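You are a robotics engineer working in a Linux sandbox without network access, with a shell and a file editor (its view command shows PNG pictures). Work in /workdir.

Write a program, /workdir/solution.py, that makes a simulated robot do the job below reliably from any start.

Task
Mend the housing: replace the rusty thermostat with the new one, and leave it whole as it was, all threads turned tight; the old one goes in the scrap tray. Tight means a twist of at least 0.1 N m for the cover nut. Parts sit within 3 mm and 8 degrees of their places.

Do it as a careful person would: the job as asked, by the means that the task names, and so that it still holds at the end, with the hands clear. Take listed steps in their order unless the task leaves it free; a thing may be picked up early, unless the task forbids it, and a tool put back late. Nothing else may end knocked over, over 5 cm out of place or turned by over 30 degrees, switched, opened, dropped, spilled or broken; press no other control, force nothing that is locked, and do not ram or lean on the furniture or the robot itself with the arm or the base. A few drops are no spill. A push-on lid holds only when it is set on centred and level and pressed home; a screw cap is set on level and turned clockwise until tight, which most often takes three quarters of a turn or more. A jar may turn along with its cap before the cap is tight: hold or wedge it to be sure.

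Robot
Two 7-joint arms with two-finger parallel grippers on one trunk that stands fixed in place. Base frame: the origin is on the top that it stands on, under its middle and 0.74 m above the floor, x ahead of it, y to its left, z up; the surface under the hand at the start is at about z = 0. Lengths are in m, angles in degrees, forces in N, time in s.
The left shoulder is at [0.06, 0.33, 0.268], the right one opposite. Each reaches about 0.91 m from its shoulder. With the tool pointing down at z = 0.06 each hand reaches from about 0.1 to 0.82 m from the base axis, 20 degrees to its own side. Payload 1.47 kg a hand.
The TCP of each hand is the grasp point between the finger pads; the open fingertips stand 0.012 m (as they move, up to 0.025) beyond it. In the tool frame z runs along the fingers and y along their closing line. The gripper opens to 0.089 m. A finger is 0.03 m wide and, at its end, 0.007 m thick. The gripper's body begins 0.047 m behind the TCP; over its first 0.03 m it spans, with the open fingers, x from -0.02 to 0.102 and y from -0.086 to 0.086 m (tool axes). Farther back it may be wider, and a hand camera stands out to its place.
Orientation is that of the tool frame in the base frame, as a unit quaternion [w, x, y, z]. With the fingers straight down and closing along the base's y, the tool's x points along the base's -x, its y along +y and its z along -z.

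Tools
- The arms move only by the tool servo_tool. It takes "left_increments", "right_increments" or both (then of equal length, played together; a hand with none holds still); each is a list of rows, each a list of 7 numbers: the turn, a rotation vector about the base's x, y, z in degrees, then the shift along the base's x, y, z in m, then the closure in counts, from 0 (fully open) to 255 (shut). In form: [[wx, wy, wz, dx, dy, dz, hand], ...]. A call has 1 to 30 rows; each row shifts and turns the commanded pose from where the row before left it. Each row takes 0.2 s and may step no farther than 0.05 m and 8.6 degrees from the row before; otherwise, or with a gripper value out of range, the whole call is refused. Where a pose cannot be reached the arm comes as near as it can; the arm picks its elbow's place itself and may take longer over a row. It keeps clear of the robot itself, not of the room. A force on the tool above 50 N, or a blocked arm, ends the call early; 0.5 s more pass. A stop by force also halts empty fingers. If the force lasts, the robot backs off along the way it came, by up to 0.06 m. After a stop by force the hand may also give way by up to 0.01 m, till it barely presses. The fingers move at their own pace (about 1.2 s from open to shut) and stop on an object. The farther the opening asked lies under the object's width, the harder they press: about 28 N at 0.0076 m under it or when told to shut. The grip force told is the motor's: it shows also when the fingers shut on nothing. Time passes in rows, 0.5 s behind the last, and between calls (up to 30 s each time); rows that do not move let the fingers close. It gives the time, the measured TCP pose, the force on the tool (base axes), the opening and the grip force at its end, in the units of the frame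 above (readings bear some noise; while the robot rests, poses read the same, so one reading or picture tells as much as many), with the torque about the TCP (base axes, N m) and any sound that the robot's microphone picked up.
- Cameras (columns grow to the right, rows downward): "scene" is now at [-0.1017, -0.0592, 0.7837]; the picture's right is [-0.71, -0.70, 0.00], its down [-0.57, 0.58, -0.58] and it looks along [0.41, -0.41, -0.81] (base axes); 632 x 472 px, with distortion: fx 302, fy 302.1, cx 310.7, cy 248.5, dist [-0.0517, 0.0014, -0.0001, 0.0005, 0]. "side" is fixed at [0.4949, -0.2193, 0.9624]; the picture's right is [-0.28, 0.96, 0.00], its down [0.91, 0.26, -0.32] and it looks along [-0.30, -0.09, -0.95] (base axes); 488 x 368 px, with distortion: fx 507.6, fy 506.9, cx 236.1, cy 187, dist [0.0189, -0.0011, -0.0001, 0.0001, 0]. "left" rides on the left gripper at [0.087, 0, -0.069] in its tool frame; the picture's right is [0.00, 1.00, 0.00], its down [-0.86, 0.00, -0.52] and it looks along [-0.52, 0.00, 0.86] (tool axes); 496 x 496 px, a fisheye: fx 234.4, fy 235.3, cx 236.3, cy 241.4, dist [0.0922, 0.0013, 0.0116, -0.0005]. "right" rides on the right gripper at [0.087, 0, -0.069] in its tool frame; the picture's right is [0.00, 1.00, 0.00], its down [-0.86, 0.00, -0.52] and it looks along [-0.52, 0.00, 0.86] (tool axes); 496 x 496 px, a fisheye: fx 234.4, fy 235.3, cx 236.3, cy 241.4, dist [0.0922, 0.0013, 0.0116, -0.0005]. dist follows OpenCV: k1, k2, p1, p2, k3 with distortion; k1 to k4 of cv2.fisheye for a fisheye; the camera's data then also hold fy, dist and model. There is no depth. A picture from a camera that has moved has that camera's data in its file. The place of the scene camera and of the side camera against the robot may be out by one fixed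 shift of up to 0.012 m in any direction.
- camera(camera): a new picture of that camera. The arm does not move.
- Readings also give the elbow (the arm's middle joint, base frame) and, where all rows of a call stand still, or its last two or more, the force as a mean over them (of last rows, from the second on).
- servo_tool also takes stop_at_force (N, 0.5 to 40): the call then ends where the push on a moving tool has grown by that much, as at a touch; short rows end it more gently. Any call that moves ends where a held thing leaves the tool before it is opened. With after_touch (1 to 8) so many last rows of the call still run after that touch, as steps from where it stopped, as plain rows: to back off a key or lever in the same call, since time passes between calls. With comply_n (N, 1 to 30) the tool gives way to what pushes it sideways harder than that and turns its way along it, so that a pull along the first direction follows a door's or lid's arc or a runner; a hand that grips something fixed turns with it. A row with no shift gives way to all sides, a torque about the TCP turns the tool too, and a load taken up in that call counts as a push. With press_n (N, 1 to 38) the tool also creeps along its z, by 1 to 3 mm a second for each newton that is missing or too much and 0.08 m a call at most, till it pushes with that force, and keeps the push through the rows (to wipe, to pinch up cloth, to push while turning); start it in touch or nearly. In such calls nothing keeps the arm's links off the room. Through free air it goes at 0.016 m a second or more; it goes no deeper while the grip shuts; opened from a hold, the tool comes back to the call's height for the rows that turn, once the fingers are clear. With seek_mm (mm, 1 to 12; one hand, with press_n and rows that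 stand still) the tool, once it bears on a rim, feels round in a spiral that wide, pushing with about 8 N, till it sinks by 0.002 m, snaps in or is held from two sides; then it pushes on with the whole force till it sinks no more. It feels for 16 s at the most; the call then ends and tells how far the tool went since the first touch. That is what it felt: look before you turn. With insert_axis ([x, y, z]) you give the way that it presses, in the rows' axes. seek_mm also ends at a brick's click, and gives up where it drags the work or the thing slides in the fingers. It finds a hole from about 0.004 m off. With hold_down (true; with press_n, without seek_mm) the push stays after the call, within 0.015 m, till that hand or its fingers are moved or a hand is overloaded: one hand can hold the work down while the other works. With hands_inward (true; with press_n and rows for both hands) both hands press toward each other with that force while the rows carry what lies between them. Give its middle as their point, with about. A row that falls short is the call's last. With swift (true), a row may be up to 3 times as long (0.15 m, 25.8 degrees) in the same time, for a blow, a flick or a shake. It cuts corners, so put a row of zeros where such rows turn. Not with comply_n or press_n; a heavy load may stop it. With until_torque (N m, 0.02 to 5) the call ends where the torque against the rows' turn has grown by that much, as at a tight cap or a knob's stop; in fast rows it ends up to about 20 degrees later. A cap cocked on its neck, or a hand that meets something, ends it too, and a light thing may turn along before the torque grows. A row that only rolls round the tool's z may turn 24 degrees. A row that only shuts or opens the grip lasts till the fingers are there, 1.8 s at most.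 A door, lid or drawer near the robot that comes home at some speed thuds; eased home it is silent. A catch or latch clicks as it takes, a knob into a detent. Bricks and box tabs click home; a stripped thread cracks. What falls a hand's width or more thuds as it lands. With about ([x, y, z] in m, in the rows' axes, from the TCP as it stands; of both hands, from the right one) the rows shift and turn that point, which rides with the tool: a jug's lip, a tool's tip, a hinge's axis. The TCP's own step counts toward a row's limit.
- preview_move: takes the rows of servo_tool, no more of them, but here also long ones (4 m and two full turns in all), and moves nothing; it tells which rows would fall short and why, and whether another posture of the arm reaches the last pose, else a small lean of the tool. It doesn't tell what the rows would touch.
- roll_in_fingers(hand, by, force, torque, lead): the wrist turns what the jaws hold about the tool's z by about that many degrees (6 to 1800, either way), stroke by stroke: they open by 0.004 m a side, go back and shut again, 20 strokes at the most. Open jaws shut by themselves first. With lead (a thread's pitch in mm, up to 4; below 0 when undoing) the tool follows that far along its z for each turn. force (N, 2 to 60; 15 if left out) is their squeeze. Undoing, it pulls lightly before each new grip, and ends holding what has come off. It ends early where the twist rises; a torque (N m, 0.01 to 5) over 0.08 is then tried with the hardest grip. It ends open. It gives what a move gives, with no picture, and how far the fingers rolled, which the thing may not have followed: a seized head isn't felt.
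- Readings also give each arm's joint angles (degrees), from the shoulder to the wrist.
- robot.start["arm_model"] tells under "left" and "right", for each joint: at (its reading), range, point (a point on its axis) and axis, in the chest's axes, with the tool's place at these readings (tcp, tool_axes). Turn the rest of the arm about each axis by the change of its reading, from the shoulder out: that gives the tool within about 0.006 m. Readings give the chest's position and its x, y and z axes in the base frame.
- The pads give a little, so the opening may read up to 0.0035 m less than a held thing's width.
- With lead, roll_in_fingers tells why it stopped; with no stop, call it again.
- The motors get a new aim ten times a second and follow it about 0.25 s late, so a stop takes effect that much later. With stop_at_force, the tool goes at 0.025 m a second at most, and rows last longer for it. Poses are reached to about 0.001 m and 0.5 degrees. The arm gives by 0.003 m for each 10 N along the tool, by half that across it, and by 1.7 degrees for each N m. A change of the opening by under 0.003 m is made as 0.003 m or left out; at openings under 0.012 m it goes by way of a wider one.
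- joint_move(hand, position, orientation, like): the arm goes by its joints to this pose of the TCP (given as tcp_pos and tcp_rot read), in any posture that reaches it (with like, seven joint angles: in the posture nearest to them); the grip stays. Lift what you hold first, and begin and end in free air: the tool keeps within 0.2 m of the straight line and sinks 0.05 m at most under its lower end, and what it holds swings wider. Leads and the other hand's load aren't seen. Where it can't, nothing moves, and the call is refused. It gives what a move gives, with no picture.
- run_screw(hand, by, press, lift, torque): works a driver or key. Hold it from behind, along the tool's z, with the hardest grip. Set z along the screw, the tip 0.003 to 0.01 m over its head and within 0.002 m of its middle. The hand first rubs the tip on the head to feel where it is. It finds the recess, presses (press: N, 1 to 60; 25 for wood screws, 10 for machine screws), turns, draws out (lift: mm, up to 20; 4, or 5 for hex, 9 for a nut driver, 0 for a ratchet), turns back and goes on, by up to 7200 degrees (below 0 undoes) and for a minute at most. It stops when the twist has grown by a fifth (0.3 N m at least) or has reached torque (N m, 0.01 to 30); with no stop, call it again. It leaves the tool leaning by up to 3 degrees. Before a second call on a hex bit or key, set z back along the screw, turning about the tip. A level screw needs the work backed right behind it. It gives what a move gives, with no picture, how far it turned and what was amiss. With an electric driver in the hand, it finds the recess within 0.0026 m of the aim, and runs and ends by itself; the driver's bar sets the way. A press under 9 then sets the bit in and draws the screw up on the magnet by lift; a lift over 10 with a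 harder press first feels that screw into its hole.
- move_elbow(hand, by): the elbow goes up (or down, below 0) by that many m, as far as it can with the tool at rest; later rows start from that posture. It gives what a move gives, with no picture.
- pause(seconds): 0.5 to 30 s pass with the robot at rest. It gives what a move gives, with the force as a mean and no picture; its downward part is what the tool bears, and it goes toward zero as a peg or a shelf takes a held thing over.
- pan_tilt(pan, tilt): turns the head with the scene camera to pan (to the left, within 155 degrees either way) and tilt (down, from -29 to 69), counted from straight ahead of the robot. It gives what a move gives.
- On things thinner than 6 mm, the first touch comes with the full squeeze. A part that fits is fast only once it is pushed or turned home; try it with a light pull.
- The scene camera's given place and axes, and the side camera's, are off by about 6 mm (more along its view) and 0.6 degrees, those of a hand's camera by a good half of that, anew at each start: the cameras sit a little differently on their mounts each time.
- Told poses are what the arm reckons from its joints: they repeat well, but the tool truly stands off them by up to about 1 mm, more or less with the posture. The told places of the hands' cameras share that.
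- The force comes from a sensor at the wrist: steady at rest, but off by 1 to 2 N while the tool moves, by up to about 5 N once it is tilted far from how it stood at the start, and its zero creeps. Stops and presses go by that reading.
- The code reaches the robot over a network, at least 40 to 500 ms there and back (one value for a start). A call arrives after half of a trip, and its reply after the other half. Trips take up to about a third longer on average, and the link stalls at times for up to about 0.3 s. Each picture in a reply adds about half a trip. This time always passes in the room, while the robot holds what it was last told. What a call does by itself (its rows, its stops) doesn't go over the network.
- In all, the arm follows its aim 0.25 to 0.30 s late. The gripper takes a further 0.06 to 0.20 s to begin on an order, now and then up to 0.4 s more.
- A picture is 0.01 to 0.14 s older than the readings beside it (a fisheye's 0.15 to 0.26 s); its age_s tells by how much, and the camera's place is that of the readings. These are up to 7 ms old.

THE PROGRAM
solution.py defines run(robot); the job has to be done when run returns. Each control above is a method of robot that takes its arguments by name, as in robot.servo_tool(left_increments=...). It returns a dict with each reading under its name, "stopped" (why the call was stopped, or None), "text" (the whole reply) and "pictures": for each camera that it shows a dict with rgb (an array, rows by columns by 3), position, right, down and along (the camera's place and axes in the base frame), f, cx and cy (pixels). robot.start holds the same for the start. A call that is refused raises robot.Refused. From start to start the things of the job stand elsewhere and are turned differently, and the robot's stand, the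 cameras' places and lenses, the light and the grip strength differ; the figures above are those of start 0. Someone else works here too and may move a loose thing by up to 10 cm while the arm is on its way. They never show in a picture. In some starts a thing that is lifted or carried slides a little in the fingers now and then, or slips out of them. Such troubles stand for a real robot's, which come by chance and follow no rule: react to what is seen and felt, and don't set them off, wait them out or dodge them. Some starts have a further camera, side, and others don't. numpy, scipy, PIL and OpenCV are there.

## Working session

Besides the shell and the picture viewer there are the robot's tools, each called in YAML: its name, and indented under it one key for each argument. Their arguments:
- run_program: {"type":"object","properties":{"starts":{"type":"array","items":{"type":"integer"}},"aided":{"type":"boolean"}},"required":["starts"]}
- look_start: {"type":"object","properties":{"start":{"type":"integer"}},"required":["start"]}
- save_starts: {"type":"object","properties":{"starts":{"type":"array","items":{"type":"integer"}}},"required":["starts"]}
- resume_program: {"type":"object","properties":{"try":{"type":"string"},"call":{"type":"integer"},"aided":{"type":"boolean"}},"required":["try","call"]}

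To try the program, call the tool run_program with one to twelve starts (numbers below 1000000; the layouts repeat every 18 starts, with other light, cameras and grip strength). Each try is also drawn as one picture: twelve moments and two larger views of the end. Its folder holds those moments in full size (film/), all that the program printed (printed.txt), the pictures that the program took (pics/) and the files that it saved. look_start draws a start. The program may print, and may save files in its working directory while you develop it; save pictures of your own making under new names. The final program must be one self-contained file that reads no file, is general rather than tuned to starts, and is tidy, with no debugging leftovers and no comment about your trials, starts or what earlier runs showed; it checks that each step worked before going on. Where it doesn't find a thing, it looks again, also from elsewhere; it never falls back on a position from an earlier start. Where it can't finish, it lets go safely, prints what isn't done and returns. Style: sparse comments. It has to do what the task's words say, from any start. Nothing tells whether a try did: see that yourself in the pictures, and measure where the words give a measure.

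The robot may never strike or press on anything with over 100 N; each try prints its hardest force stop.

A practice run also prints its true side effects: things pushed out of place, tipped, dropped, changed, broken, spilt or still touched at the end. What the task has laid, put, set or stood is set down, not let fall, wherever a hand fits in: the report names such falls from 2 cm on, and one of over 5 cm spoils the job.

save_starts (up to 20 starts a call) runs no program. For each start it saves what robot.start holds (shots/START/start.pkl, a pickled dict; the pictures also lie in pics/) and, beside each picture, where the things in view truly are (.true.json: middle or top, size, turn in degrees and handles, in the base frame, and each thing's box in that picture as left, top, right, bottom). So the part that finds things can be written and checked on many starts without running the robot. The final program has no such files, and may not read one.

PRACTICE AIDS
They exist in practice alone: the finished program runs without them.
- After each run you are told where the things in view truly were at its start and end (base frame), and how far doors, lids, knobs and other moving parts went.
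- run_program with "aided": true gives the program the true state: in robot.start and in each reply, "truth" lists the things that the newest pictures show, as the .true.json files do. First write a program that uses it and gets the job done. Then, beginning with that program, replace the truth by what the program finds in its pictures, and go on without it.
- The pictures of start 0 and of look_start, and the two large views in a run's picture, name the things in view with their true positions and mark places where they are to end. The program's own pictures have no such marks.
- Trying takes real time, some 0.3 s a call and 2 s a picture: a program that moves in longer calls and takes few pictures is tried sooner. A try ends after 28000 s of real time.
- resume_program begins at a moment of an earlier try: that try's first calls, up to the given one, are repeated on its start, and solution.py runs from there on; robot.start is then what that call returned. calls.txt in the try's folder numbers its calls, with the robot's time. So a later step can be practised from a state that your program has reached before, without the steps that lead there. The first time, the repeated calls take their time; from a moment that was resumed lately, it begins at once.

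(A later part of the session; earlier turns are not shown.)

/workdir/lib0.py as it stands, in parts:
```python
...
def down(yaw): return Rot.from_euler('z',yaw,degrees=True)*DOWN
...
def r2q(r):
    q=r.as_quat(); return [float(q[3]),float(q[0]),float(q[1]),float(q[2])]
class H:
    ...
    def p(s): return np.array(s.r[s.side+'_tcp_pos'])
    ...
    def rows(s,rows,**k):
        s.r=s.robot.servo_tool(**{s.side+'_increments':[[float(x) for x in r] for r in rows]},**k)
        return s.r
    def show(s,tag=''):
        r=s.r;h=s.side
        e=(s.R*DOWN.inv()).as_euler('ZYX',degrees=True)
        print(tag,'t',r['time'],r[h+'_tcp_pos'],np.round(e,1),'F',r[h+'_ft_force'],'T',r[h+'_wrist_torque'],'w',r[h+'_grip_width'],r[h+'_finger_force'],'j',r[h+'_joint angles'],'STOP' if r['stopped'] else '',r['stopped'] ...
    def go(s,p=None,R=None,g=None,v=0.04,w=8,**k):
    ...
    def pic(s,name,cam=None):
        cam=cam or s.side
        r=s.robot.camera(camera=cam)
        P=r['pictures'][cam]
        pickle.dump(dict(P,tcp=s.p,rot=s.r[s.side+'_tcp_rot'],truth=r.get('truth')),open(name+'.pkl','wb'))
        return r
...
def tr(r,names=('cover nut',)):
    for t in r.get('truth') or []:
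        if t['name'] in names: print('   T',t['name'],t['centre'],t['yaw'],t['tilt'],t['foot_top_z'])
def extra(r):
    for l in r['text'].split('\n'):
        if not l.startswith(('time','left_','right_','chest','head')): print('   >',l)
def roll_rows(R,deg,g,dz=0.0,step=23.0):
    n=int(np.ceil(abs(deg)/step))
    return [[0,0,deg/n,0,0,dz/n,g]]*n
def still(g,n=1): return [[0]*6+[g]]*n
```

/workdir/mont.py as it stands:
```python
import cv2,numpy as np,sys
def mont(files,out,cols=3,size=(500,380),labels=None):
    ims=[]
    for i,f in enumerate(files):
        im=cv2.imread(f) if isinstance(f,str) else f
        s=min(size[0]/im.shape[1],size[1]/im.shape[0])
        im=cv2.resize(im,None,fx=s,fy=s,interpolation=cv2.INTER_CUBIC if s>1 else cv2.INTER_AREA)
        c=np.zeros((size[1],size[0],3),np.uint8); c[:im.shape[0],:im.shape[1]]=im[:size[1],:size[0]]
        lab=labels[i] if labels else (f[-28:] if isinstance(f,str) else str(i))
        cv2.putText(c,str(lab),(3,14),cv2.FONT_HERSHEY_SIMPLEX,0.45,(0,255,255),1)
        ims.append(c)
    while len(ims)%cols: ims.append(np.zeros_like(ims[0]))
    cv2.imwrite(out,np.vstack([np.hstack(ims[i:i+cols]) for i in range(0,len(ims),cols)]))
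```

```bash
cd /workdir; cut -c1-260 runs/006*/printed.txt | sed 's/j \[[^]]*\]//' | head -75 | grep -v "0.028, 0.099"
```

```text
go t 2.8 [0.3003, 0.3501, 0.3799] [0.1 0.  0. ] F [0.2, 0.2, -0.3] T [-0.04, 0.04, 0.0] w 0.0887 0.2   
go t 4.5 [0.3, -0.2002, 0.3298] [-0.   0.1 -0.3] F [0.3, 0.1, -0.1] T [-0.02, 0.05, 0.01] w 0.0227 0.1   
go t 7.6 [0.2605, -0.0684, 0.1705] [-90.3  -0.2   0. ] F [0.1, 0.1, 0.1] T [0.0, 0.02, -0.01] w 0.0227 0.1   
go t 10.6 [0.2606, -0.0683, 0.1592] [-1.795e+02 -1.000e-01  3.000e-01] F [0.4, 0.2, 0.0] T [-0.02, 0.07, 0.0] w 0.0227 0.0   
go t 11.6 [0.2598, -0.0687, 0.1211] [-1.799e+02  0.000e+00 -1.000e-01] F [0.4, -0.2, -0.2] T [0.02, 0.07, 0.0] w 0.0227 0.1   
turn t 14.4 [0.2601, -0.0677, 0.1216] [ 0.2  0.3 -0.3] F [0.2, -0.4, 0.2] T [0.03, 0.01, -0.01] w 0.0132 28.0   
back t 17.2 [0.2598, -0.0679, 0.1213] [ 1.8e+02  1.0e-01 -2.0e-01] F [0.3, 0.3, -0.3] T [-0.05, 0.06, 0.01] w 0.0225 0.0   
   T cover nut [0.26, -0.068, 0.099] 89.0 0 [0.093, 0.106]
turn t 21.0 [0.26, -0.0678, 0.1219] [ 0.2  0.3 -0.1] F [1.4, 1.6, -2.4] T [0.02, -0.01, 0.02] w 0.0132 28.3   
turn t 27.5 [0.2605, -0.0677, 0.1231] [ 0.3 -0.1 -0. ] F [4.2, 1.6, -0.2] T [-0.02, -0.04, 0.02] w 0.0127 27.3   
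turn t 33.6 [0.2604, -0.0678, 0.1237] [ 0.3  0.3 -0.1] F [0.2, 0.7, -0.3] T [0.04, 0.04, -0.02] w 0.0127 27.5   
back t 36.5 [0.2594, -0.0682, 0.1239] [-1.799e+02  2.000e-01 -1.000e-01] F [0.2, 0.2, 0.0] T [-0.02, 0.04, 0.01] w 0.0225 0.1   
   T cover nut [0.26, -0.068, 0.101] -90.0 0 [0.094, 0.107]
turn t 39.4 [0.2605, -0.0676, 0.1245] [ 0.3  0.  -0.1] F [3.7, 0.9, -0.1] T [-0.02, -0.02, 0.0] w 0.0127 27.6   
turn t 45.2 [0.2609, -0.0677, 0.1254] [ 0.3  0.2 -0.1] F [4.3, 0.8, -0.1] T [-0.05, -0.01, -0.01] w 0.0127 28.2   
turn t 51.5 [0.26, -0.0678, 0.1266] [0.3 0.  0. ] F [1.3, 2.6, -0.2] T [0.06, 0.04, 0.0] w 0.0127 27.6   
back t 54.4 [0.2595, -0.0684, 0.1264] [-1.799e+02  1.000e-01 -3.000e-01] F [0.2, -0.2, -0.1] T [0.03, 0.03, 0.0] w 0.0225 0.0   
   T cover nut [0.26, -0.068, 0.103] 90.0 0 [0.096, 0.109]
turn t 57.2 [0.2602, -0.0677, 0.1269] [0.2 0.2 0. ] F [3.1, 1.6, -0.3] T [-0.02, -0.03, -0.01] w 0.0127 28.5   
turn t 62.6 [0.2602, -0.0679, 0.128] [0.3 0.3 0. ] F [0.7, 3.6, 0.1] T [0.02, -0.01, -0.03] w 0.0127 27.4   
turn t 68.7 [0.2601, -0.0678, 0.1287] [ 0.3  0.1 -0.1] F [1.3, 2.8, -0.2] T [-0.01, -0.02, -0.01] w 0.0127 28.2   
back t 71.8 [0.2594, -0.0683, 0.1287] [179.9   0.2  -0.2] F [0.2, 0.0, -0.1] T [0.01, 0.03, -0.01] w 0.0225 0.1   
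   T cover nut [0.26, -0.068, 0.105] -89.0 0 [0.098, 0.111]
turn t 74.6 [0.2604, -0.0678, 0.1293] [ 0.3  0.1 -0.2] F [3.1, 1.3, 0.0] T [-0.05, -0.06, -0.02] w 0.0127 28.0   
back t 77.4 [0.2595, -0.0681, 0.1295] [-1.8e+02  1.0e-01  0.0e+00] F [0.0, 0.1, 0.1] T [-0.01, 0.01, -0.01] w 0.0225 0.0   
   T cover nut [0.26, -0.068, 0.105] 90.0 0 [0.099, 0.112]
turn t 80.3 [0.2604, -0.0678, 0.1301] [0.3 0.  0. ] F [3.9, 2.8, -0.1] T [0.02, -0.02, -0.02] w 0.0127 28.1   
back t 83.3 [0.2594, -0.0678, 0.1301] [ 1.797e+02 -1.000e-01 -2.000e-01] F [0.1, -0.2, 0.0] T [0.03, 0.01, -0.01] w 0.0225 0.0   
   T cover nut [0.26, -0.068, 0.106] -90.0 0 [0.099, 0.112]
turn t 85.9 [0.2592, -0.0678, 0.1303] [-1.497e+02  1.000e-01 -1.000e-01] F [0.1, 0.0, -0.3] T [0.01, 0.02, 0.0] w 0.0127 28.2   
pull t 86.7 [0.2591, -0.068, 0.1322] [-1.5e+02  1.0e-01 -1.0e-01] F [0.1, -0.1, -0.4] T [0.02, 0.02, 0.0] w 0.0127 27.5   
   T cover nut [0.26, -0.068, 0.108] -60.0 0 [0.102, 0.115]
go t 88.5 [0.2595, -0.068, 0.1625] [-1.5e+02  1.0e-01 -1.0e-01] F [0.2, -0.2, -0.2] T [0.04, 0.03, 0.01] w 0.0127 28.9   
   T cover nut [0.26, -0.068, 0.138] -60.0 0 [0.132, 0.145]
go t 93.0 [0.2596, -0.068, 0.17] [0.1 0.1 0.1] F [0.2, -0.1, -0.3] T [0.03, 0.05, 0.01] w 0.0127 28.1   
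   T cover nut [0.259, -0.068, 0.146] 90.0 0 [0.139, 0.153]
go t 94.5 [0.3299, -0.1606, 0.1705] [-0.1  0.1  0.1] F [0.1, 0.2, -0.2] T [-0.03, 0.01, 0.0] w 0.0127 27.2   
go t 95.9 [0.3305, -0.1595, 0.04] [-0.1  0.   0.1] F [0.1, 0.2, 0.1] T [-0.02, 0.01, -0.01] w 0.0127 27.0   
go t 98.0 [0.3302, -0.1599, 0.0304] [-0.1  0.   0.1] F [0.0, 0.3, -0.2] T [-0.04, 0.0, 0.01] w 0.0127 28.5  STOP stopped in row 7 (right hand): the force on the tool changed by as much as was asked; the commanded
   > right joints allow a turn about the tool's z of: [320.0, -30.0]
   > stopped in row 7 (right hand): the force on the tool changed by as much as was asked; the commanded pose now lies on the row's line, as far along as the tool got
   T cover nut [0.329, -0.16, 0.007] 90.0 0 [0.0, 0.013]
rel t 99.2 [0.3302, -0.1598, 0.0304] [-0.1  0.   0.1] F [-0.1, 0.2, -0.3] T [-0.03, -0.01, 0.0] w 0.0293 0.1   
   T cover nut [0.329, -0.16, 0.007] 90.0 0 [0.0, 0.013]
go t 100.1 [0.3301, -0.1606, 0.0501] [-0.1  0.   0.1] F [0.0, 0.2, -0.2] T [-0.03, 0.02, 0.0] w 0.0293 0.1   
   T cover nut [0.329, -0.16, 0.007] 90.0 0 [0.0, 0.013]
go t 101.5 [0.3297, -0.1597, 0.1704] [-0.1 -0.1  0.2] F [0.1, 0.1, 0.0] T [0.0, 0.02, 0.0] w 0.0293 0.1   
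go t 104.5 [0.2598, 0.0278, 0.1697] [-90.1  -0.2  -0.4] F [0.1, 0.3, -0.3] T [-0.02, 0.02, 0.0] w 0.0225 0.1   
go t 107.8 [0.2599, 0.0277, 0.1601] [-179.8    0.2    0.3] F [0.1, 0.0, -0.1] T [0.0, 0.01, 0.0] w 0.0225 0.1   
go t 108.8 [0.2606, 0.0282, 0.1218] [-179.8    0.    -0.3] F [0.3, 0.2, -0.1] T [0.0, 0.03, 0.0] w 0.0225 0.1   
turn t 111.8 [0.2601, 0.028, 0.1214] [ 0.2  0.  -0.2] F [0.5, 1.6, -0.3] T [-0.01, -0.06, 0.02] w 0.0132 27.3   
back t 114.7 [0.2601, 0.0284, 0.122] [ 1.8e+02  1.0e-01 -2.0e-01] F [-0.1, 0.1, 0.1] T [0.0, -0.01, 0.0] w 0.0225 0.0   
   T cover nut [0.329, -0.16, 0.007] 90.0 0 [0.0, 0.013]
turn t 117.7 [0.2598, 0.0281, 0.1222] [ 0.6  0.5 -0.5] F [-2.7, 0.8, 0.5] T [0.05, 0.04, -0.02] w 0.0132 27.5   
turn t 123.5 [0.2597, 0.0282, 0.1231] [ 0.5  0.2 -0.3] F [-2.8, 0.4, 0.5] T [0.02, 0.01, -0.01] w 0.0127 27.7   
turn t 129.4 [0.2599, 0.0282, 0.1236] [ 0.3  0.3 -0.2] F [-0.7, -0.5, 0.2] T [0.0, -0.01, -0.02] w 0.0127 27.8   
back t 132.2 [0.2608, 0.0281, 0.1239] [-1.799e+02  0.000e+00 -1.000e-01] F [0.2, -0.2, -0.1] T [0.03, 0.02, -0.01] w 0.0225 0.0   
   T cover nut [0.26, 0.028, 0.101] -90.0 0 [0.094, 0.107]
   T cover nut [0.329, -0.16, 0.007] 90.0 0 [0.0, 0.013]
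turn t 135.1 [0.2595, 0.0281, 0.1245] [ 0.5  0.3 -0.2] F [-2.2, 1.5, -0.1] T [0.07, 0.01, -0.01] w 0.0127 27.4   
turn t 140.7 [0.2594, 0.0282, 0.1254] [ 0.6  0.3 -0.1] F [-2.1, 1.3, 0.0] T [0.06, 0.09, 0.0] w 0.0127 27.8   
turn t 146.6 [0.2597, 0.0283, 0.1258] [ 0.5  0.3 -0.2] F [-2.5, 0.6, -0.4] T [0.11, 0.09, -0.01] w 0.0127 28.0   
```

```bash
cd /workdir; tail -1 runs/006_start1/calls.txt
cat lib0.py > solution.py; cat >> solution.py <<'E'
ALL=('cover nut','outlet cover','rusty thermostat','new thermostat')
def run(robot):
    R=H(robot,'right'); L=H(robot,'left')
    R.g=170
    C=('outlet cover',); O=('rusty thermostat',)
    RL=Rot.from_euler('x',-55,degrees=True)*down(-90)
    L.go([0.25,0.25,0.3],down(-30)); 
    L.r=robot.joint_move(hand='left',position=[0.25,0.22,0.27],orientation=r2q(RL)); L.show('jm')
    R.go([0.26,-0.02,0.17],down(-90),g=110)
    R.go([0.26,-0.02,0.127],down(-90))
    R.rows(still(255)); R.g=255; R.show('grip'); R.pic('cg')
    R.go([0.26,-0.02,0.19],down(-90),v=0.005,stop_at_force=15); tr(R.r,C)
    R.go([0.25,0.0,0.28],down(-90)); R.pic('cheld')
    L.r=R.r; L.go([0.25,0.13,0.27],RL); 
    R.go([0.25,0.0,0.28],down(0)); R.pic('cheld0'); L.pic('cside')
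    L.go([0.25,0.22,0.27],RL)
    R.go([0.13,-0.09,0.2],down(-90))
    R.go([0.13,-0.09,0.08],down(-90))
    R.go([0.13,-0.09,0.05],down(-90),v=0.002,stop_at_force=4); tr(R.r,C)
    R.rows(still(110)); R.g=110
    R.go([0.13,-0.09,0.11],down(-90)); R.pic('cpark')
    R.go([0.13,-0.09,0.2],down(-90))
    R.go([0.3,-0.02,0.16],down(0)); R.pic('open0')
    R.go([0.26,-0.02,0.135],down(-90)); R.pic('open1')
    R.go([0.26,-0.02,0.135],down(0),g=180); R.pic('open2')
    R.go([0.26,-0.02,0.094],down(0),v=0.005,stop_at_force=5); R.pic('open3')
    R.rows(still(255)); R.g=255; R.show('grip'); tr(R.pic('tg'),O)
    R.go([0.26,-0.02,0.14],down(0),v=0.005,stop_at_force=15); tr(R.r,O)
    R.go([0.26,-0.02,0.19],down(0)); R.pic('theld')
    R.go([0.25,0.03,0.28],down(0))
    L.r=R.r; L.go([0.25,0.12,0.27],RL); L.pic('tside')
    L.go([0.25,0.22,0.27],RL)
    R.go([0.25,0.03,0.28],down(80))
    L.r=R.r; L.go([0.25,0.10,0.27],RL); L.pic('tside2')
    L.go([0.25,0.32,0.3],RL)
    R.r=L.r
    R.go([0.25,-0.1,0.22],down(0))
    R.go([0.209,-0.229,0.2],down(-90))
    R.go([0.209,-0.229,0.08],down(-90))
    R.go([0.209,-0.229,0.05],down(-90),v=0.002,stop_at_force=3); tr(R.pic('tray0'),O)
    R.rows(still(170)); R.g=170
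    R.go([0.209,-0.229,0.2],down(-90)); tr(R.pic('tray1'),O)
    R.go([0.3,-0.02,0.16],down(0),g=0); R.pic('empty0')
    R.go([0.26,-0.02,0.125],down(0)); R.pic('empty1')
    R.go([0.26,-0.02,0.125],down(-90)); R.pic('empty2')
    R.go([0.26,-0.02,0.17],down(0))
E
```

```text
84 199.2 s servo_tool
```

resume_program:
  try: "006_start1"
  call: 84
  aided: true

```text
start 1: the program ran to its end; ended at 285 s after 57 calls; force stops 0; side effects: none; picture: runs/007_start1/film.png
truly, at the start (base frame, m): new thermostat middle [0.329, 0.091, 0.025], turned 167.0 degrees; outlet cover middle [0.26, -0.02, 0.093], turned -90.0 degrees; cover nut middle [0.26, 0.028, 0.099], turned -90.0 degrees; cover nut middle [0.26, -0.068, 0.099], turned -90.0 degrees; rusty thermostat middle [0.26, -0.02, 0.057], turned -90.0 degrees; stat scrap top [0.209, -0.229, 0.004], turned -92.0 degrees; thermostat housing leaflet middle [0.497, 0.053, 0.133], turned -84.0 degrees; scrap tray middle [0.209, -0.229, 0.018], turned -92.0 degrees
truly, at the end (base frame, m): new thermostat middle [0.329, 0.091, 0.025], turned 167.0 degrees; outlet cover middle [0.131, -0.089, 0.031], turned -90.0 degrees; cover nut middle [0.331, -0.22, 0.007], turned 90.0 degrees; cover nut middle [0.329, -0.16, 0.007], turned 90.0 degrees; rusty thermostat middle [0.21, -0.229, 0.028], turned 180.0 degrees; stat scrap top [0.209, -0.229, 0.004], turned -92.0 degrees; thermostat housing leaflet middle [0.497, 0.053, 0.133], turned -84.0 degrees; scrap tray middle [0.209, -0.229, 0.018], turned -92.0 degrees; flange nut middle [0.257, 0.401, 0.007], turned -90.0 degrees; flange nut middle [0.207, 0.401, 0.007], turned -90.0 degrees; flange nut middle [0.257, 0.447, 0.007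], turned -90.0 degrees; flange nut middle [0.207, 0.447, 0.007], turned -90.0 degrees; blue banded camshaft middle [0.319, 0.52, 0.033], turned -90.0 degrees; red banded camshaft middle [0.383, 0.52, 0.033], turned -90.0 degrees; bearing bridge middle [0.257, 0.563, 0.009], turned 0.0 degrees; bearing bridge middle [0.207, 0.563, 0.009], turned 0.0 degrees
, -0.3, -0.3] T [0.0, -0.09, 0.09] w 0.0887 0.1 j [-18.4, -64.6, 17.0, 167.3, 68.0, 94.2, 71.0]  
go t 255.2 [0.2502, 0.2202, 0.2696] [-90.3 -55.3   0.7] F [-1.0, -0.5, 0.3] T [0.09, -0.1, 0.11] w 0.0887 0.1 j [-28.3, -54.1, -0.5, 163.2, 47.0, 100.2, 57.5]  
go t 257.9 [0.2503, 0.0298, 0.2795] [79.6  0.1  0.2] F [0.2, -0.3, -1.1] T [0.05, 0.06, 0.0] w 0.012 28.1 j [133.1, -30.3, -58.5, 121.2, -26.0, 77.3, -175.0]  
go t 259.4 [0.2502, 0.0997, 0.27] [-90.2 -55.2   0. ] F [-0.6, -0.4, -0.4] T [-0.01, -0.06, 0.06] w 0.0887 0.1 j [-17.0, -65.4, 21.2, 167.4, 73.1, 92.7, 72.3]  
go t 261.5 [0.2501, 0.3208, 0.3] [-90.1 -55.4   0.1] F [-0.9, -0.7, 0.2] T [0.08, -0.09, 0.09] w 0.0887 0.0 j [-31.0, -38.8, -14.5, 148.6, 32.4, 106.7, 49.5]  
go t 264.1 [0.2498, -0.1, 0.2201] [0.2 0.1 0. ] F [-0.2, -0.3, -0.7] T [0.04, -0.02, -0.01] w 0.012 28.1 j [96.2, -44.5, -38.3, 147.4, -27.0, 72.2, -104.6]  
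go t 267.2 [0.2091, -0.2294, 0.1996] [-89.8   0.2   0. ] F [0.1, -0.3, -1.0] T [0.04, 0.02, 0.0] w 0.012 28.3 j [56.9, -69.5, -18.0, 166.3, -16.9, 82.5, -37.4]  
go t 268.7 [0.2096, -0.2294, 0.0801] [-89.7  -0.2  -0. ] F [-0.3, -0.6, -1.1] T [0.08, -0.04, 0.0] w 0.012 28.5 j [62.7, -65.7, -44.9, 181.0, -45.3, 65.0, -26.8]  
go t 271.3 [0.2097, -0.2295, 0.0655] [-90.2  -0.   -0.2] F [0.2, -0.6, -0.1] T [0.09, 0.05, 0.0] w 0.012 27.3 j [68.6, -67.9, -56.6, 180.9, -56.9, 67.5, -20.4] STOP stopped in row 10 (right hand): the force on the tool changed by as much as was asked; the commanded pose now lies on the row's line, as far along as the tool got
   T rusty thermostat [0.21, -0.229, 0.028] 180.0 0 [0.004, 0.052]
go t 274.2 [0.2089, -0.2285, 0.1998] [-90.2   0.1   0.1] F [0.1, -0.5, -0.4] T [0.07, 0.02, 0.0] w 0.0295 0.1 j [78.4, -78.4, -31.7, 164.6, -31.0, 91.4, -19.4]  
   T rusty thermostat [0.21, -0.229, 0.028] 180.0 0 [0.004, 0.052]
go t 277.5 [0.2997, -0.0197, 0.1602] [ 0.3  0.  -0.2] F [0.3, -0.7, -0.3] T [0.11, 0.04, -0.01] w 0.0885 0.0 j [137.4, -49.0, -74.5, 135.1, -50.3, 71.4, -88.8]  
go t 278.7 [0.2594, -0.0202, 0.1253] [-0.  -0.3  0.2] F [0.1, -0.6, -0.4] T [0.09, 0.03, -0.01] w 0.0885 0.2 j [138.3, -48.7, -76.1, 142.4, -53.5, 65.5, -82.1]  
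go t 282.0 [0.2599, -0.0204, 0.1249] [-90.2   0.5  -0. ] F [0.2, -0.8, -0.3] T [0.11, 0.05, -0.02] w 0.0885 0.1 j [128.3, -29.8, -70.3, 144.7, -36.2, 51.9, -5.0]  
go t 285.2 [0.2597, -0.0196, 0.1708] [ 0.2  0.2 -0.1] F [-0.1, -0.4, -0.4] T [0.06, -0.01, -0.01] w 0.0885 0.0 j [136.8, -50.8, -68.9, 138.5, -48.9, 73.3, -83.6]
```

```bash
cd /workdir; cut -c1-200 runs/007*/printed.txt | sed 's/T \[[^]]*\]//' | grep -v "^go.* 0\.[0-9] j.*  $"; cat > view.py <<'E'
import pickle,sys
from mont import *
def load(f):
    return pickle.load(open(f,'rb'))
def img(f,crop=None):
    P=load(f); im=P['rgb'][:,:,::-1]
    if P['model']=='fisheye': im=im[::-1,::-1]
    if crop: im=im[crop[1]:crop[3],crop[0]:crop[2]]
    return np.ascontiguousarray(im)
E
python3 -c "
from view import *
n='cg cheld0 cside cpark open0 open1 open3 theld tside tside2 empty0 empty1'.split()
mont([img(f'runs/007_start1/{x}.pkl',(110,90,410,390)) for x in n],'tmp/a.png',cols=4,size=(400,400),labels=n)
"
```

```text
jm t 205.8 [0.2505, 0.2191, 0.2699] [-90.1 -55.1   0.3] F [-0.6, -0.9, -0.3]  w 0.0887 0.1 j [-28.7, -53.9, 0.2, 163.0, 47.2, 100.5, 57.5]  
grip t 211.3 [0.2598, -0.0206, 0.1273] [-90.    0.2  -0.2] F [0.0, -0.5, -0.1]  w 0.032 28.2 j [27.5, -12.1, 29.7, 146.3, 8.9, 44.5, -39.8]  
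go t 214.7 [0.2601, -0.0203, 0.19] [-90.    0.2  -0.1] F [0.0, -0.5, -2.1]  w 0.032 27.9 j [28.3, -19.2, 27.2, 140.8, 10.6, 56.7, -41.7]  
   T outlet cover [0.26, -0.02, 0.156] -90.0 0 [0.124, 0.187]
go t 215.9 [0.2497, -0.0007, 0.2793] [-90.   -0.1   0.2] F [-0.1, -0.2, -1.8]  w 0.032 27.6 j [29.0, -21.5, 26.9, 127.4, 9.8, 72.2, -38.8]  
go t 221.2 [0.2492, 0.0017, 0.2808] [-0.1 -0.3  0. ] F [0.0, -0.6, -2.0]  w 0.032 27.9 j [43.7, -19.4, 14.6, 127.1, 4.8, 71.6, -124.0]  
go t 225.9 [0.131, -0.0902, 0.2] [-89.8   0.2   0.1] F [-0.2, -0.3, -2.2]  w 0.032 27.9 j [35.1, -54.0, 32.7, 157.2, 27.1, 73.6, -42.6]  
go t 227.4 [0.1295, -0.0898, 0.0815] [-90.1   0.2   0.1] F [-0.2, -0.6, -1.8]  w 0.032 28.0 j [35.9, -38.7, 46.4, 169.3, 38.7, 46.3, -43.4]  
go t 229.9 [0.1296, -0.0891, 0.0656] [-90.2  -0.2  -0.1] F [0.2, -0.3, -2.0]  w 0.032 27.8 j [34.6, -33.7, 48.9, 169.6, 39.2, 41.5, -43.2] STOP stopped in row 9 (right hand): the 
   T outlet cover [0.131, -0.089, 0.031] -90.0 0 [0.0, 0.062]
grip t 247.2 [0.2606, -0.0197, 0.0942] [0.1 0.2 0.1] F [0.1, -0.2, -0.1]  w 0.012 28.0 j [40.4, -6.0, 16.8, 148.0, 3.1, 37.8, -125.4]  
   T rusty thermostat [0.26, -0.02, 0.057] -90.0 0 [0.033, 0.081]
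go t 250.1 [0.2593, -0.02, 0.1403] [-0.3 -0.3  0. ] F [-0.2, -0.3, -1.1]  w 0.012 27.9 j [40.9, -12.7, 16.5, 145.5, 4.5, 46.6, -125.8]  
   T rusty thermostat [0.259, -0.02, 0.102] -90.0 0 [0.078, 0.127]
go t 251.2 [0.2595, -0.0201, 0.1895] [0.2 0.3 0. ] F [0.0, -0.6, -1.0]  w 0.012 27.6 j [41.2, -17.4, 15.1, 140.7, 5.6, 56.4, -127.6]  
go t 252.6 [0.2499, 0.0302, 0.2799] [ 0.1 -0.3 -0.2] F [0.0, -0.4, -1.4]  w 0.012 27.8 j [42.4, -14.4, 18.0, 122.6, 4.3, 71.2, -121.6]  
go t 257.9 [0.2503, 0.0298, 0.2795] [79.6  0.1  0.2] F [0.2, -0.3, -1.1]  w 0.012 28.1 j [133.1, -30.3, -58.5, 121.2, -26.0, 77.3, -175.0]  
go t 264.1 [0.2498, -0.1, 0.2201] [0.2 0.1 0. ] F [-0.2, -0.3, -0.7]  w 0.012 28.1 j [96.2, -44.5, -38.3, 147.4, -27.0, 72.2, -104.6]  
go t 267.2 [0.2091, -0.2294, 0.1996] [-89.8   0.2   0. ] F [0.1, -0.3, -1.0]  w 0.012 28.3 j [56.9, -69.5, -18.0, 166.3, -16.9, 82.5, -37.4]  
go t 268.7 [0.2096, -0.2294, 0.0801] [-89.7  -0.2  -0. ] F [-0.3, -0.6, -1.1]  w 0.012 28.5 j [62.7, -65.7, -44.9, 181.0, -45.3, 65.0, -26.8]  
go t 271.3 [0.2097, -0.2295, 0.0655] [-90.2  -0.   -0.2] F [0.2, -0.6, -0.1]  w 0.012 27.3 j [68.6, -67.9, -56.6, 180.9, -56.9, 67.5, -20.4] STOP stopped in row 10 (right hand): the
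   T rusty thermostat [0.21, -0.229, 0.028] 180.0 0 [0.004, 0.052]
   T rusty thermostat [0.21, -0.229, 0.028] 180.0 0 [0.004, 0.052]
```

View /workdir/tmp/a.png

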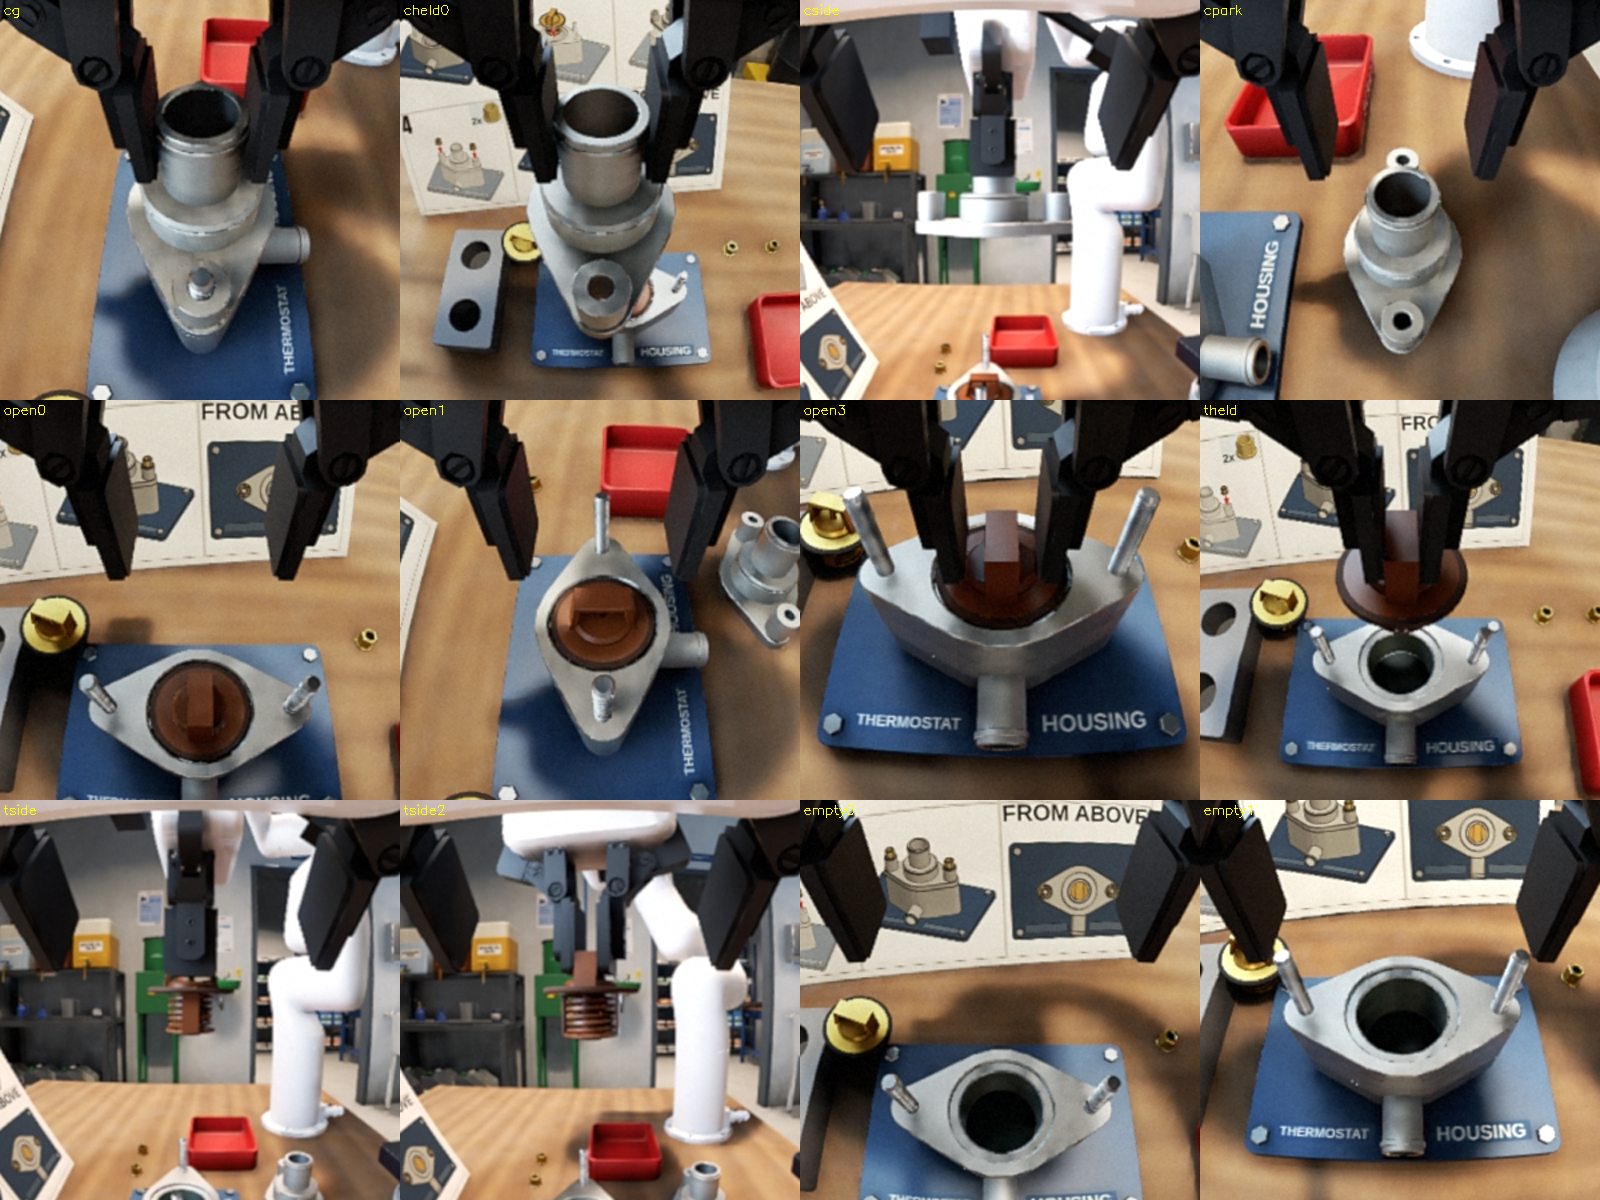

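```bash
cd /workdir; tail -1 runs/007_start1/calls.txt
cat lib0.py > solution.py; cat >> solution.py <<'E'
def run(robot):
    R=H(robot,'right')
    C=('outlet cover',); N=('new thermostat',)
    T=Rot.from_euler('x',13,degrees=True); ax=T.apply([0,0,1]); c=np.array([0.329,0.091,0.025])
    G=T*down(-103)
    R.go([0.329,0.08,0.19],down(-103),g=170)
    R.go(c+ax*0.07,G); R.pic('n0')
    R.go(c+ax*0.037,G,v=0.004,stop_at_force=3); R.pic('n1')
    R.rows(still(255)); R.g=255; R.show('grip'); tr(R.r,N)
    R.go(R.p+[0,0,0.12],G)
    R.go([0.26,-0.02,0.18],down(0)); tr(R.pic('n2'),N)
    R.go([0.26,-0.02,0.13],down(0)); tr(R.pic('n3'),N)
    R.go([0.26,-0.02,0.102],down(0),v=0.004,stop_at_force=3); tr(R.pic('n4'),N)
    R.go([0.26,-0.02,0.09],down(0),v=0.001,stop_at_force=3); tr(R.pic('n5'),N)
    R.rows(still(190)); R.g=190; R.show('rel'); tr(R.r,N)
    R.go([0.26,-0.02,0.135],down(0)); tr(R.pic('n6'),N)
    R.go([0.26,-0.02,0.16],down(0))
    R.go([0.131,-0.089,0.16],down(-90),g=110)
    R.go([0.131,-0.089,0.0656],down(-90),v=0.01,stop_at_force=5)
    R.rows(still(255)); R.g=255; R.show('grip'); tr(R.r,C)
    R.go([0.131,-0.089,0.19],down(-90))
    R.go([0.26,-0.02,0.19],down(-90))
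    R.go([0.26,-0.02,0.175],down(-90)); tr(R.pic('c0'),C)
    R.go([0.26,-0.02,0.12],down(-90),v=0.002,stop_at_force=5); tr(R.pic('c1'),C)
    R.rows(still(110)); R.g=110; R.show('rel'); tr(R.r,C)
    R.go([0.26,-0.02,0.17],down(-90))
    R.go([0.3295,-0.16,0.17],down(0),g=170)
    R.go([0.3295,-0.16,0.045],down(0))
    R.go([0.3295,-0.16,0.0295],down(0))
    R.rows(still(255)); R.g=255; R.show('grip'); tr(R.r)
    R.go([0.3295,-0.16,0.17],down(0))
    R.go([0.26,-0.068,0.17],down(0))
    R.go([0.26,-0.068,0.14],down(0)); tr(R.pic('u0'))
E
```

```text
141 285.2 s servo_tool
```

resume_program:
  try: "007_start1"
  call: 141
  aided: true

```text
start 1: the program ran to its end; ended at 342 s after 38 calls; force stops 0; side effects: stat nut1 is still touched; picture: runs/008_start1/film.png
truly, at the start (base frame, m): new thermostat middle [0.329, 0.091, 0.025], turned 167.0 degrees; outlet cover middle [0.26, -0.02, 0.093], turned -90.0 degrees; cover nut middle [0.26, 0.028, 0.099], turned -90.0 degrees; cover nut middle [0.26, -0.068, 0.099], turned -90.0 degrees; rusty thermostat middle [0.26, -0.02, 0.057], turned -90.0 degrees; stat scrap top [0.209, -0.229, 0.004], turned -92.0 degrees; thermostat housing leaflet middle [0.497, 0.053, 0.133], turned -84.0 degrees; scrap tray middle [0.209, -0.229, 0.018], turned -92.0 degrees
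truly, at the end (base frame, m): new thermostat middle [0.26, -0.02, 0.057], turned -90.0 degrees; outlet cover middle [0.259, -0.019, 0.093], turned -90.0 degrees; cover nut middle [0.331, -0.22, 0.007], turned 90.0 degrees; cover nut middle [0.26, -0.068, 0.117], turned 90.0 degrees; rusty thermostat middle [0.21, -0.229, 0.028], turned 180.0 degrees; stat scrap top [0.209, -0.229, 0.004], turned -92.0 degrees; scrap tray middle [0.209, -0.229, 0.018], turned -92.0 degrees; thermostat housing leaflet middle [0.497, 0.053, 0.133], turned -84.0 degrees; flange nut middle [0.257, 0.401, 0.007], turned -90.0 degrees; flange nut middle [0.207, 0.401, 0.007], turned -90.0 degrees; flange nut middle [0.257, 0.447, 0.007], turned -90.0 degrees; flange nut middle [0.207, 0.447, 0.007], turned -90.0 degrees; blue banded camshaft middle [0.319, 0.52, 0.033], turned -90.0 degrees; red banded camshaft middle [0.383, 0.52, 0.033], turned -90.0 degrees; bearing bridge middle [0.257, 0.563, 0.009], turned 0.0 degrees; bearing bridge middle [0.207, 0.563, 0.009], turned 0.0 degrees
3] [-90.    0.2  -0.1] F [0.3, -0.8, -2.0] T [0.11, 0.05, 0.01] w 0.032 28.0 j [120.9, -32.9, -57.9, 139.2, -30.8, 63.3, -7.5]  
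go t 322.8 [0.2616, -0.0199, 0.176] [-90.    0.2  -0.1] F [0.2, -0.7, -2.1] T [0.1, 0.04, -0.01] w 0.032 27.4 j [121.1, -31.7, -59.6, 140.4, -31.1, 60.7, -8.0]  
   T outlet cover [0.261, -0.019, 0.142] -90.0 1 [0.11, 0.173]
go t 329.1 [0.2599, -0.02, 0.128] [-90.2  -0.4   0.2] F [2.8, -1.8, -1.4] T [0.06, -0.07, -0.03] w 0.032 27.8 j [125.2, -25.6, -66.9, 144.4, -31.3, 51.0, -8.4] STOP stopped in row 28 (right hand): the force on the tool changed by as much as was asked; the commanded pose now lies on the row's line, as far along as the tool got
   T outlet cover [0.259, -0.02, 0.093] -90.0 0 [0.062, 0.125]
rel t 330.5 [0.2582, -0.0199, 0.1275] [-90.2  -0.4   0.2] F [0.0, -0.7, -0.5] T [0.09, 0.01, -0.01] w 0.0505 0.1 j [125.0, -25.7, -66.6, 144.6, -31.3, 51.0, -8.2]  
   T outlet cover [0.259, -0.019, 0.093] -90.0 0 [0.062, 0.124]
go t 331.5 [0.26, -0.0201, 0.1711] [-90.1   0.2  -0.1] F [0.2, -0.5, -0.2] T [0.08, 0.04, -0.01] w 0.0505 0.0 j [120.4, -30.7, -59.3, 141.2, -30.4, 59.3, -8.3]  
go t 334.7 [0.3295, -0.1606, 0.169] [0.5 0.1 0.1] F [-0.1, 0.0, -0.5] T [0.02, -0.01, 0.0] w 0.0295 0.0 j [108.1, -66.3, -62.8, 146.7, -54.9, 83.9, -101.8]  
go t 336.1 [0.3302, -0.1599, 0.0454] [-0.2 -0.2 -0.2] F [0.1, -0.3, -0.1] T [0.06, 0.01, -0.01] w 0.0295 0.1 j [113.1, -64.2, -86.8, 152.8, -75.1, 68.8, -96.0]  
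go t 336.9 [0.329, -0.1603, 0.0294] [ 0.2 -0.2 -0.2] F [0.5, -0.4, -0.2] T [0.05, 0.07, -0.01] w 0.0295 0.1 j [114.4, -63.9, -90.4, 152.9, -78.0, 66.9, -95.4]  
grip t 338.4 [0.3288, -0.1601, 0.0291] [ 0.2 -0.1 -0.1] F [0.4, -0.1, -0.3] T [0.01, 0.06, -0.01] w 0.0127 27.9 j [114.5, -64.0, -90.5, 153.0, -78.1, 66.9, -95.4]  
   T cover nut [0.331, -0.22, 0.007] 90.0 0 [0.0, 0.013]
   T cover nut [0.329, -0.159, 0.007] 90.0 0 [0.0, 0.013]
go t 339.8 [0.3299, -0.1604, 0.1702] [-0.2  0.   0.3] F [0.4, -0.5, -0.1] T [0.06, 0.06, 0.01] w 0.0127 28.2 j [107.6, -65.9, -62.5, 146.7, -54.5, 83.4, -101.6]  
go t 341.2 [0.2601, -0.0671, 0.1699] [ 0.2 -0.1 -0.2] F [0.1, -0.4, -0.7] T [0.06, 0.02, 0.0] w 0.0127 28.1 j [125.2, -55.6, -62.6, 145.4, -49.2, 75.8, -86.4]  
go t 342.0 [0.2599, -0.0687, 0.1397] [-0.3  0.3 -0.1] F [0.1, -0.6, -0.4] T [0.09, 0.02, -0.02] w 0.0127 27.9 j [125.4, -54.4, -67.4, 148.1, -52.3, 70.8, -85.6]  
   T cover nut [0.331, -0.22, 0.007] 90.0 0 [0.0, 0.013]
   T cover nut [0.26, -0.068, 0.117] 90.0 1 [0.111, 0.124]
```

```bash
cd /workdir; tail -1 runs/008_start1/calls.txt; cut -c1-200 runs/008*/printed.txt | sed 's/j \[[^]]*\]//' | head -32; python3 -c "
from view import *
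n='n0 n2 n4 n6 c0 u0'.split()
mont([img(f'runs/008_start1/{x}.pkl',(130,110,390,370)) for x in n],'tmp/a.png',cols=3,size=(400,400),labels=n)
"
```

```text
179 342.1 s camera
go t 288.5 [0.3293, 0.0802, 0.1904] [-1.033e+02 -3.000e-01 -1.000e-01] F [0.3, -0.6, -0.5] T [0.11, 0.05, -0.01] w 0.03 0.0   
go t 289.8 [0.3282, 0.0747, 0.0928] [-103.6   12.6   -3. ] F [0.1, -0.7, -0.2] T [0.11, 0.04, 0.01] w 0.03 0.1   
go t 292.4 [0.3295, 0.0833, 0.0612] [-103.    12.6   -2.9] F [0.1, -0.7, 0.1] T [0.11, 0.04, 0.01] w 0.03 0.0   
grip t 294.5 [0.3295, 0.0834, 0.0613] [-103.1   12.6   -2.9] F [0.3, -0.7, 0.2] T [0.11, 0.07, 0.02] w 0.012 28.5   
   T new thermostat [0.328, 0.091, 0.025] 168.0 13 [-0.005, 0.056]
go t 295.7 [0.3292, 0.0822, 0.1807] [-103.2   12.8   -2.9] F [0.6, -0.8, -1.1] T [0.12, 0.09, 0.02] w 0.012 27.7   
go t 298.9 [0.2609, -0.0193, 0.1802] [-0.2 -0.1  0.2] F [0.0, -0.5, -1.1] T [0.07, 0.02, 0.0] w 0.012 27.9   
   T new thermostat [0.261, -0.019, 0.144] -90.0 1 [0.119, 0.168]
go t 300.1 [0.2595, -0.0199, 0.1298] [ 0.1  0.1 -0.3] F [0.0, -0.4, -1.0] T [0.06, 0.02, 0.0] w 0.012 27.3   
   T new thermostat [0.26, -0.02, 0.094] -90.0 0 [0.07, 0.118]
go t 302.3 [0.2599, -0.0205, 0.1017] [ 0.2 -0.   0.1] F [0.2, -0.5, -0.9] T [0.07, 0.03, -0.01] w 0.012 28.2   
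   T new thermostat [0.26, -0.02, 0.065] -90.0 0 [0.041, 0.09]
go t 305.3 [0.2601, -0.0202, 0.0932] [-0.1 -0.  -0.1] F [0.1, -0.7, -0.1] T [0.08, 0.04, 0.0] w 0.012 27.6  STOP stopped in row 11 (right hand): the f
   T new thermostat [0.26, -0.02, 0.057] -90.0 0 [0.033, 0.081]
rel t 306.5 [0.2602, -0.0202, 0.0932] [-0.1 -0.  -0.1] F [0.2, -0.6, -0.4] T [0.1, 0.04, 0.0] w 0.0225 0.0   
   T new thermostat [0.26, -0.02, 0.057] -90.0 0 [0.033, 0.081]
go t 307.6 [0.2602, -0.0203, 0.1354] [-0.1 -0.1  0.2] F [0.3, -0.8, -0.5] T [0.12, 0.04, 0.0] w 0.0225 0.0   
   T new thermostat [0.26, -0.02, 0.057] -90.0 0 [0.033, 0.081]
go t 308.6 [0.2601, -0.0202, 0.1598] [-0.1 -0.1  0.2] F [0.3, -0.6, -0.4] T [0.08, 0.06, -0.01] w 0.0225 0.0   
go t 311.7 [0.1303, -0.0879, 0.1595] [-90.    0.5  -0.2] F [0.5, -0.4, -0.3] T [0.06, 0.09, -0.01] w 0.0505 0.2   
go t 316.1 [0.1314, -0.0895, 0.0658] [-89.8   0.1  -0.2] F [0.6, -0.4, -0.3] T [0.06, 0.1, -0.02] w 0.0505 0.1   
grip t 317.5 [0.1311, -0.0893, 0.0654] [-89.9  -0.3  -0. ] F [0.2, -0.6, -0.4] T [0.07, 0.0, 0.0] w 0.032 28.3   
   T outlet cover [0.131, -0.089, 0.031] -90.0 0 [0.0, 0.062]
go t 319.0 [0.1305, -0.0892, 0.1902] [-89.9  -0.2  -0. ] F [0.1, -0.6, -2.0] T [0.09, 0.02, -0.01] w 0.032 28.4   
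go t 321.1 [0.2598, -0.0193, 0.1893] [-90.    0.2  -0.1] F [0.3, -0.8, -2.0] T [0.11, 0.05, 0.01] w 0.032 28.0   
go t 322.8 [0.2616, -0.0199, 0.176] [-90.    0.2  -0.1] F [0.2, -0.7, -2.1] T [0.1, 0.04, -0.01] w 0.032 27.4   
   T outlet cover [0.261, -0.019, 0.142] -90.0 1 [0.11, 0.173]
go t 329.1 [0.2599, -0.02, 0.128] [-90.2  -0.4   0.2] F [2.8, -1.8, -1.4] T [0.06, -0.07, -0.03] w 0.032 27.8  STOP stopped in row 28 (right hand): the
   T outlet cover [0.259, -0.02, 0.093] -90.0 0 [0.062, 0.125]
rel t 330.5 [0.2582, -0.0199, 0.1275] [-90.2  -0.4   0.2] F [0.0, -0.7, -0.5] T [0.09, 0.01, -0.01] w 0.0505 0.1   
   T outlet cover [0.259, -0.019, 0.093] -90.0 0 [0.062, 0.124]
go t 331.5 [0.26, -0.0201, 0.1711] [-90.1   0.2  -0.1] F [0.2, -0.5, -0.2] T [0.08, 0.04, -0.01] w 0.0505 0.0   
```

View /workdir/tmp/a.png

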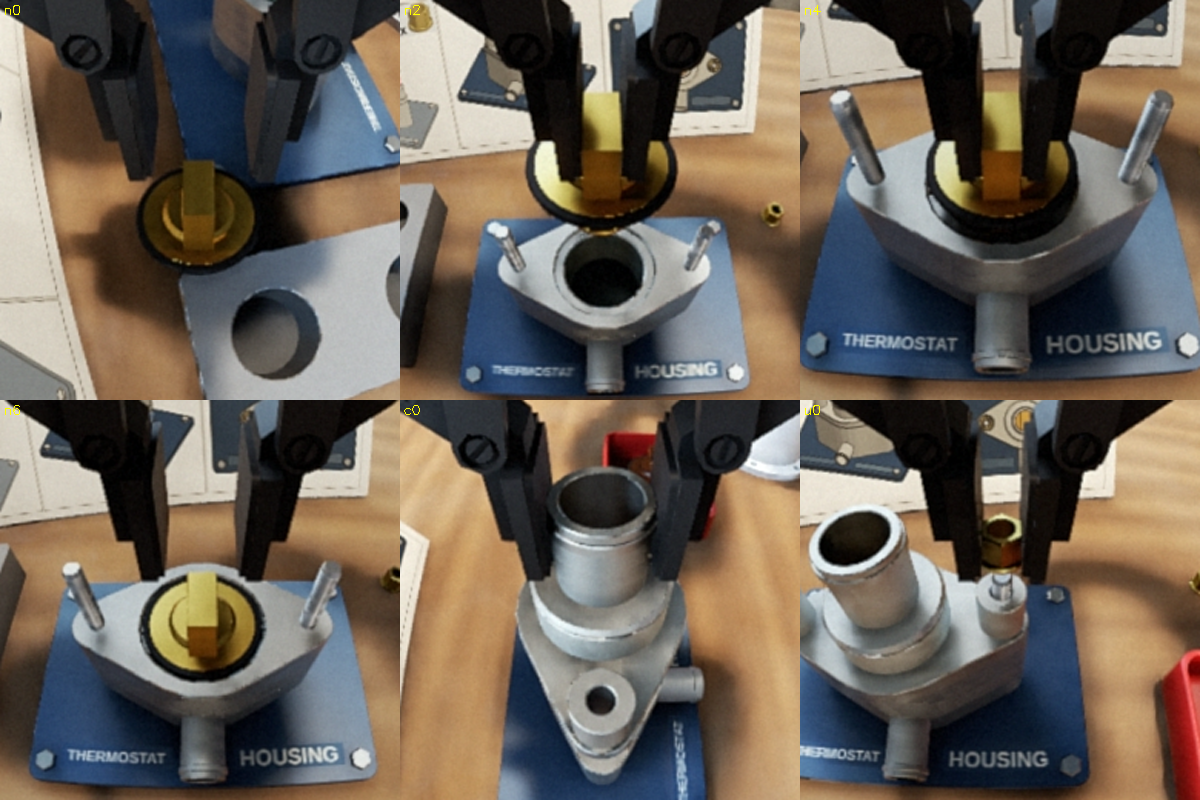

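```bash
cd /workdir
cat lib0.py > solution.py; cat >> solution.py <<'E'
def tn(r):
    for t in r['truth']:
        if t['name']=='cover nut' and t['centre'][2]>0.05: print('   T',t['centre'],t['yaw'],t['tilt'],t['foot_top_z'])
def run(robot):
    R=H(robot,'right'); R.r=robot.pause(seconds=0.5); R.g=255
    for dx,dy in ((0,0),(0,.001),(0,.002),(0,.003),(0,-.001),(0,-.002),(.002,0),(-.002,0)):
        R.rows([[0,0,0,dx,dy,0,255]]); a=R.p
        R.rows([[0,0,0,0,0,-0.001,255]]*16,stop_at_force=4); R.show(str((dx,dy))+str(a)); tn(R.r)
        R.rows([[0,0,0,0,0,0.14-R.p[2],255],[0,0,0,-dx,-dy,0,255]])
    R.rows([[0,0,0,0,0,-0.001,255]]*16,stop_at_force=4); R.show('on'); tn(R.r)
    for i in range(16):
        R.rows(still(255)+roll_rows(R,-180,255,-0.000625,step=23 if i<10 else 8),until_torque=0.08); R.show('turn'); tn(R.r)
        if R.r['stopped']: extra(R.r); break
        R.rows(still(190)+roll_rows(R,180,190))
    for i in range(16):
        R.rows(roll_rows(R,-3,255)); R.show('more'); tn(R.r); 
        if 'sound' in R.r['text']: extra(R.r)
E
```

```text
(no output)
```

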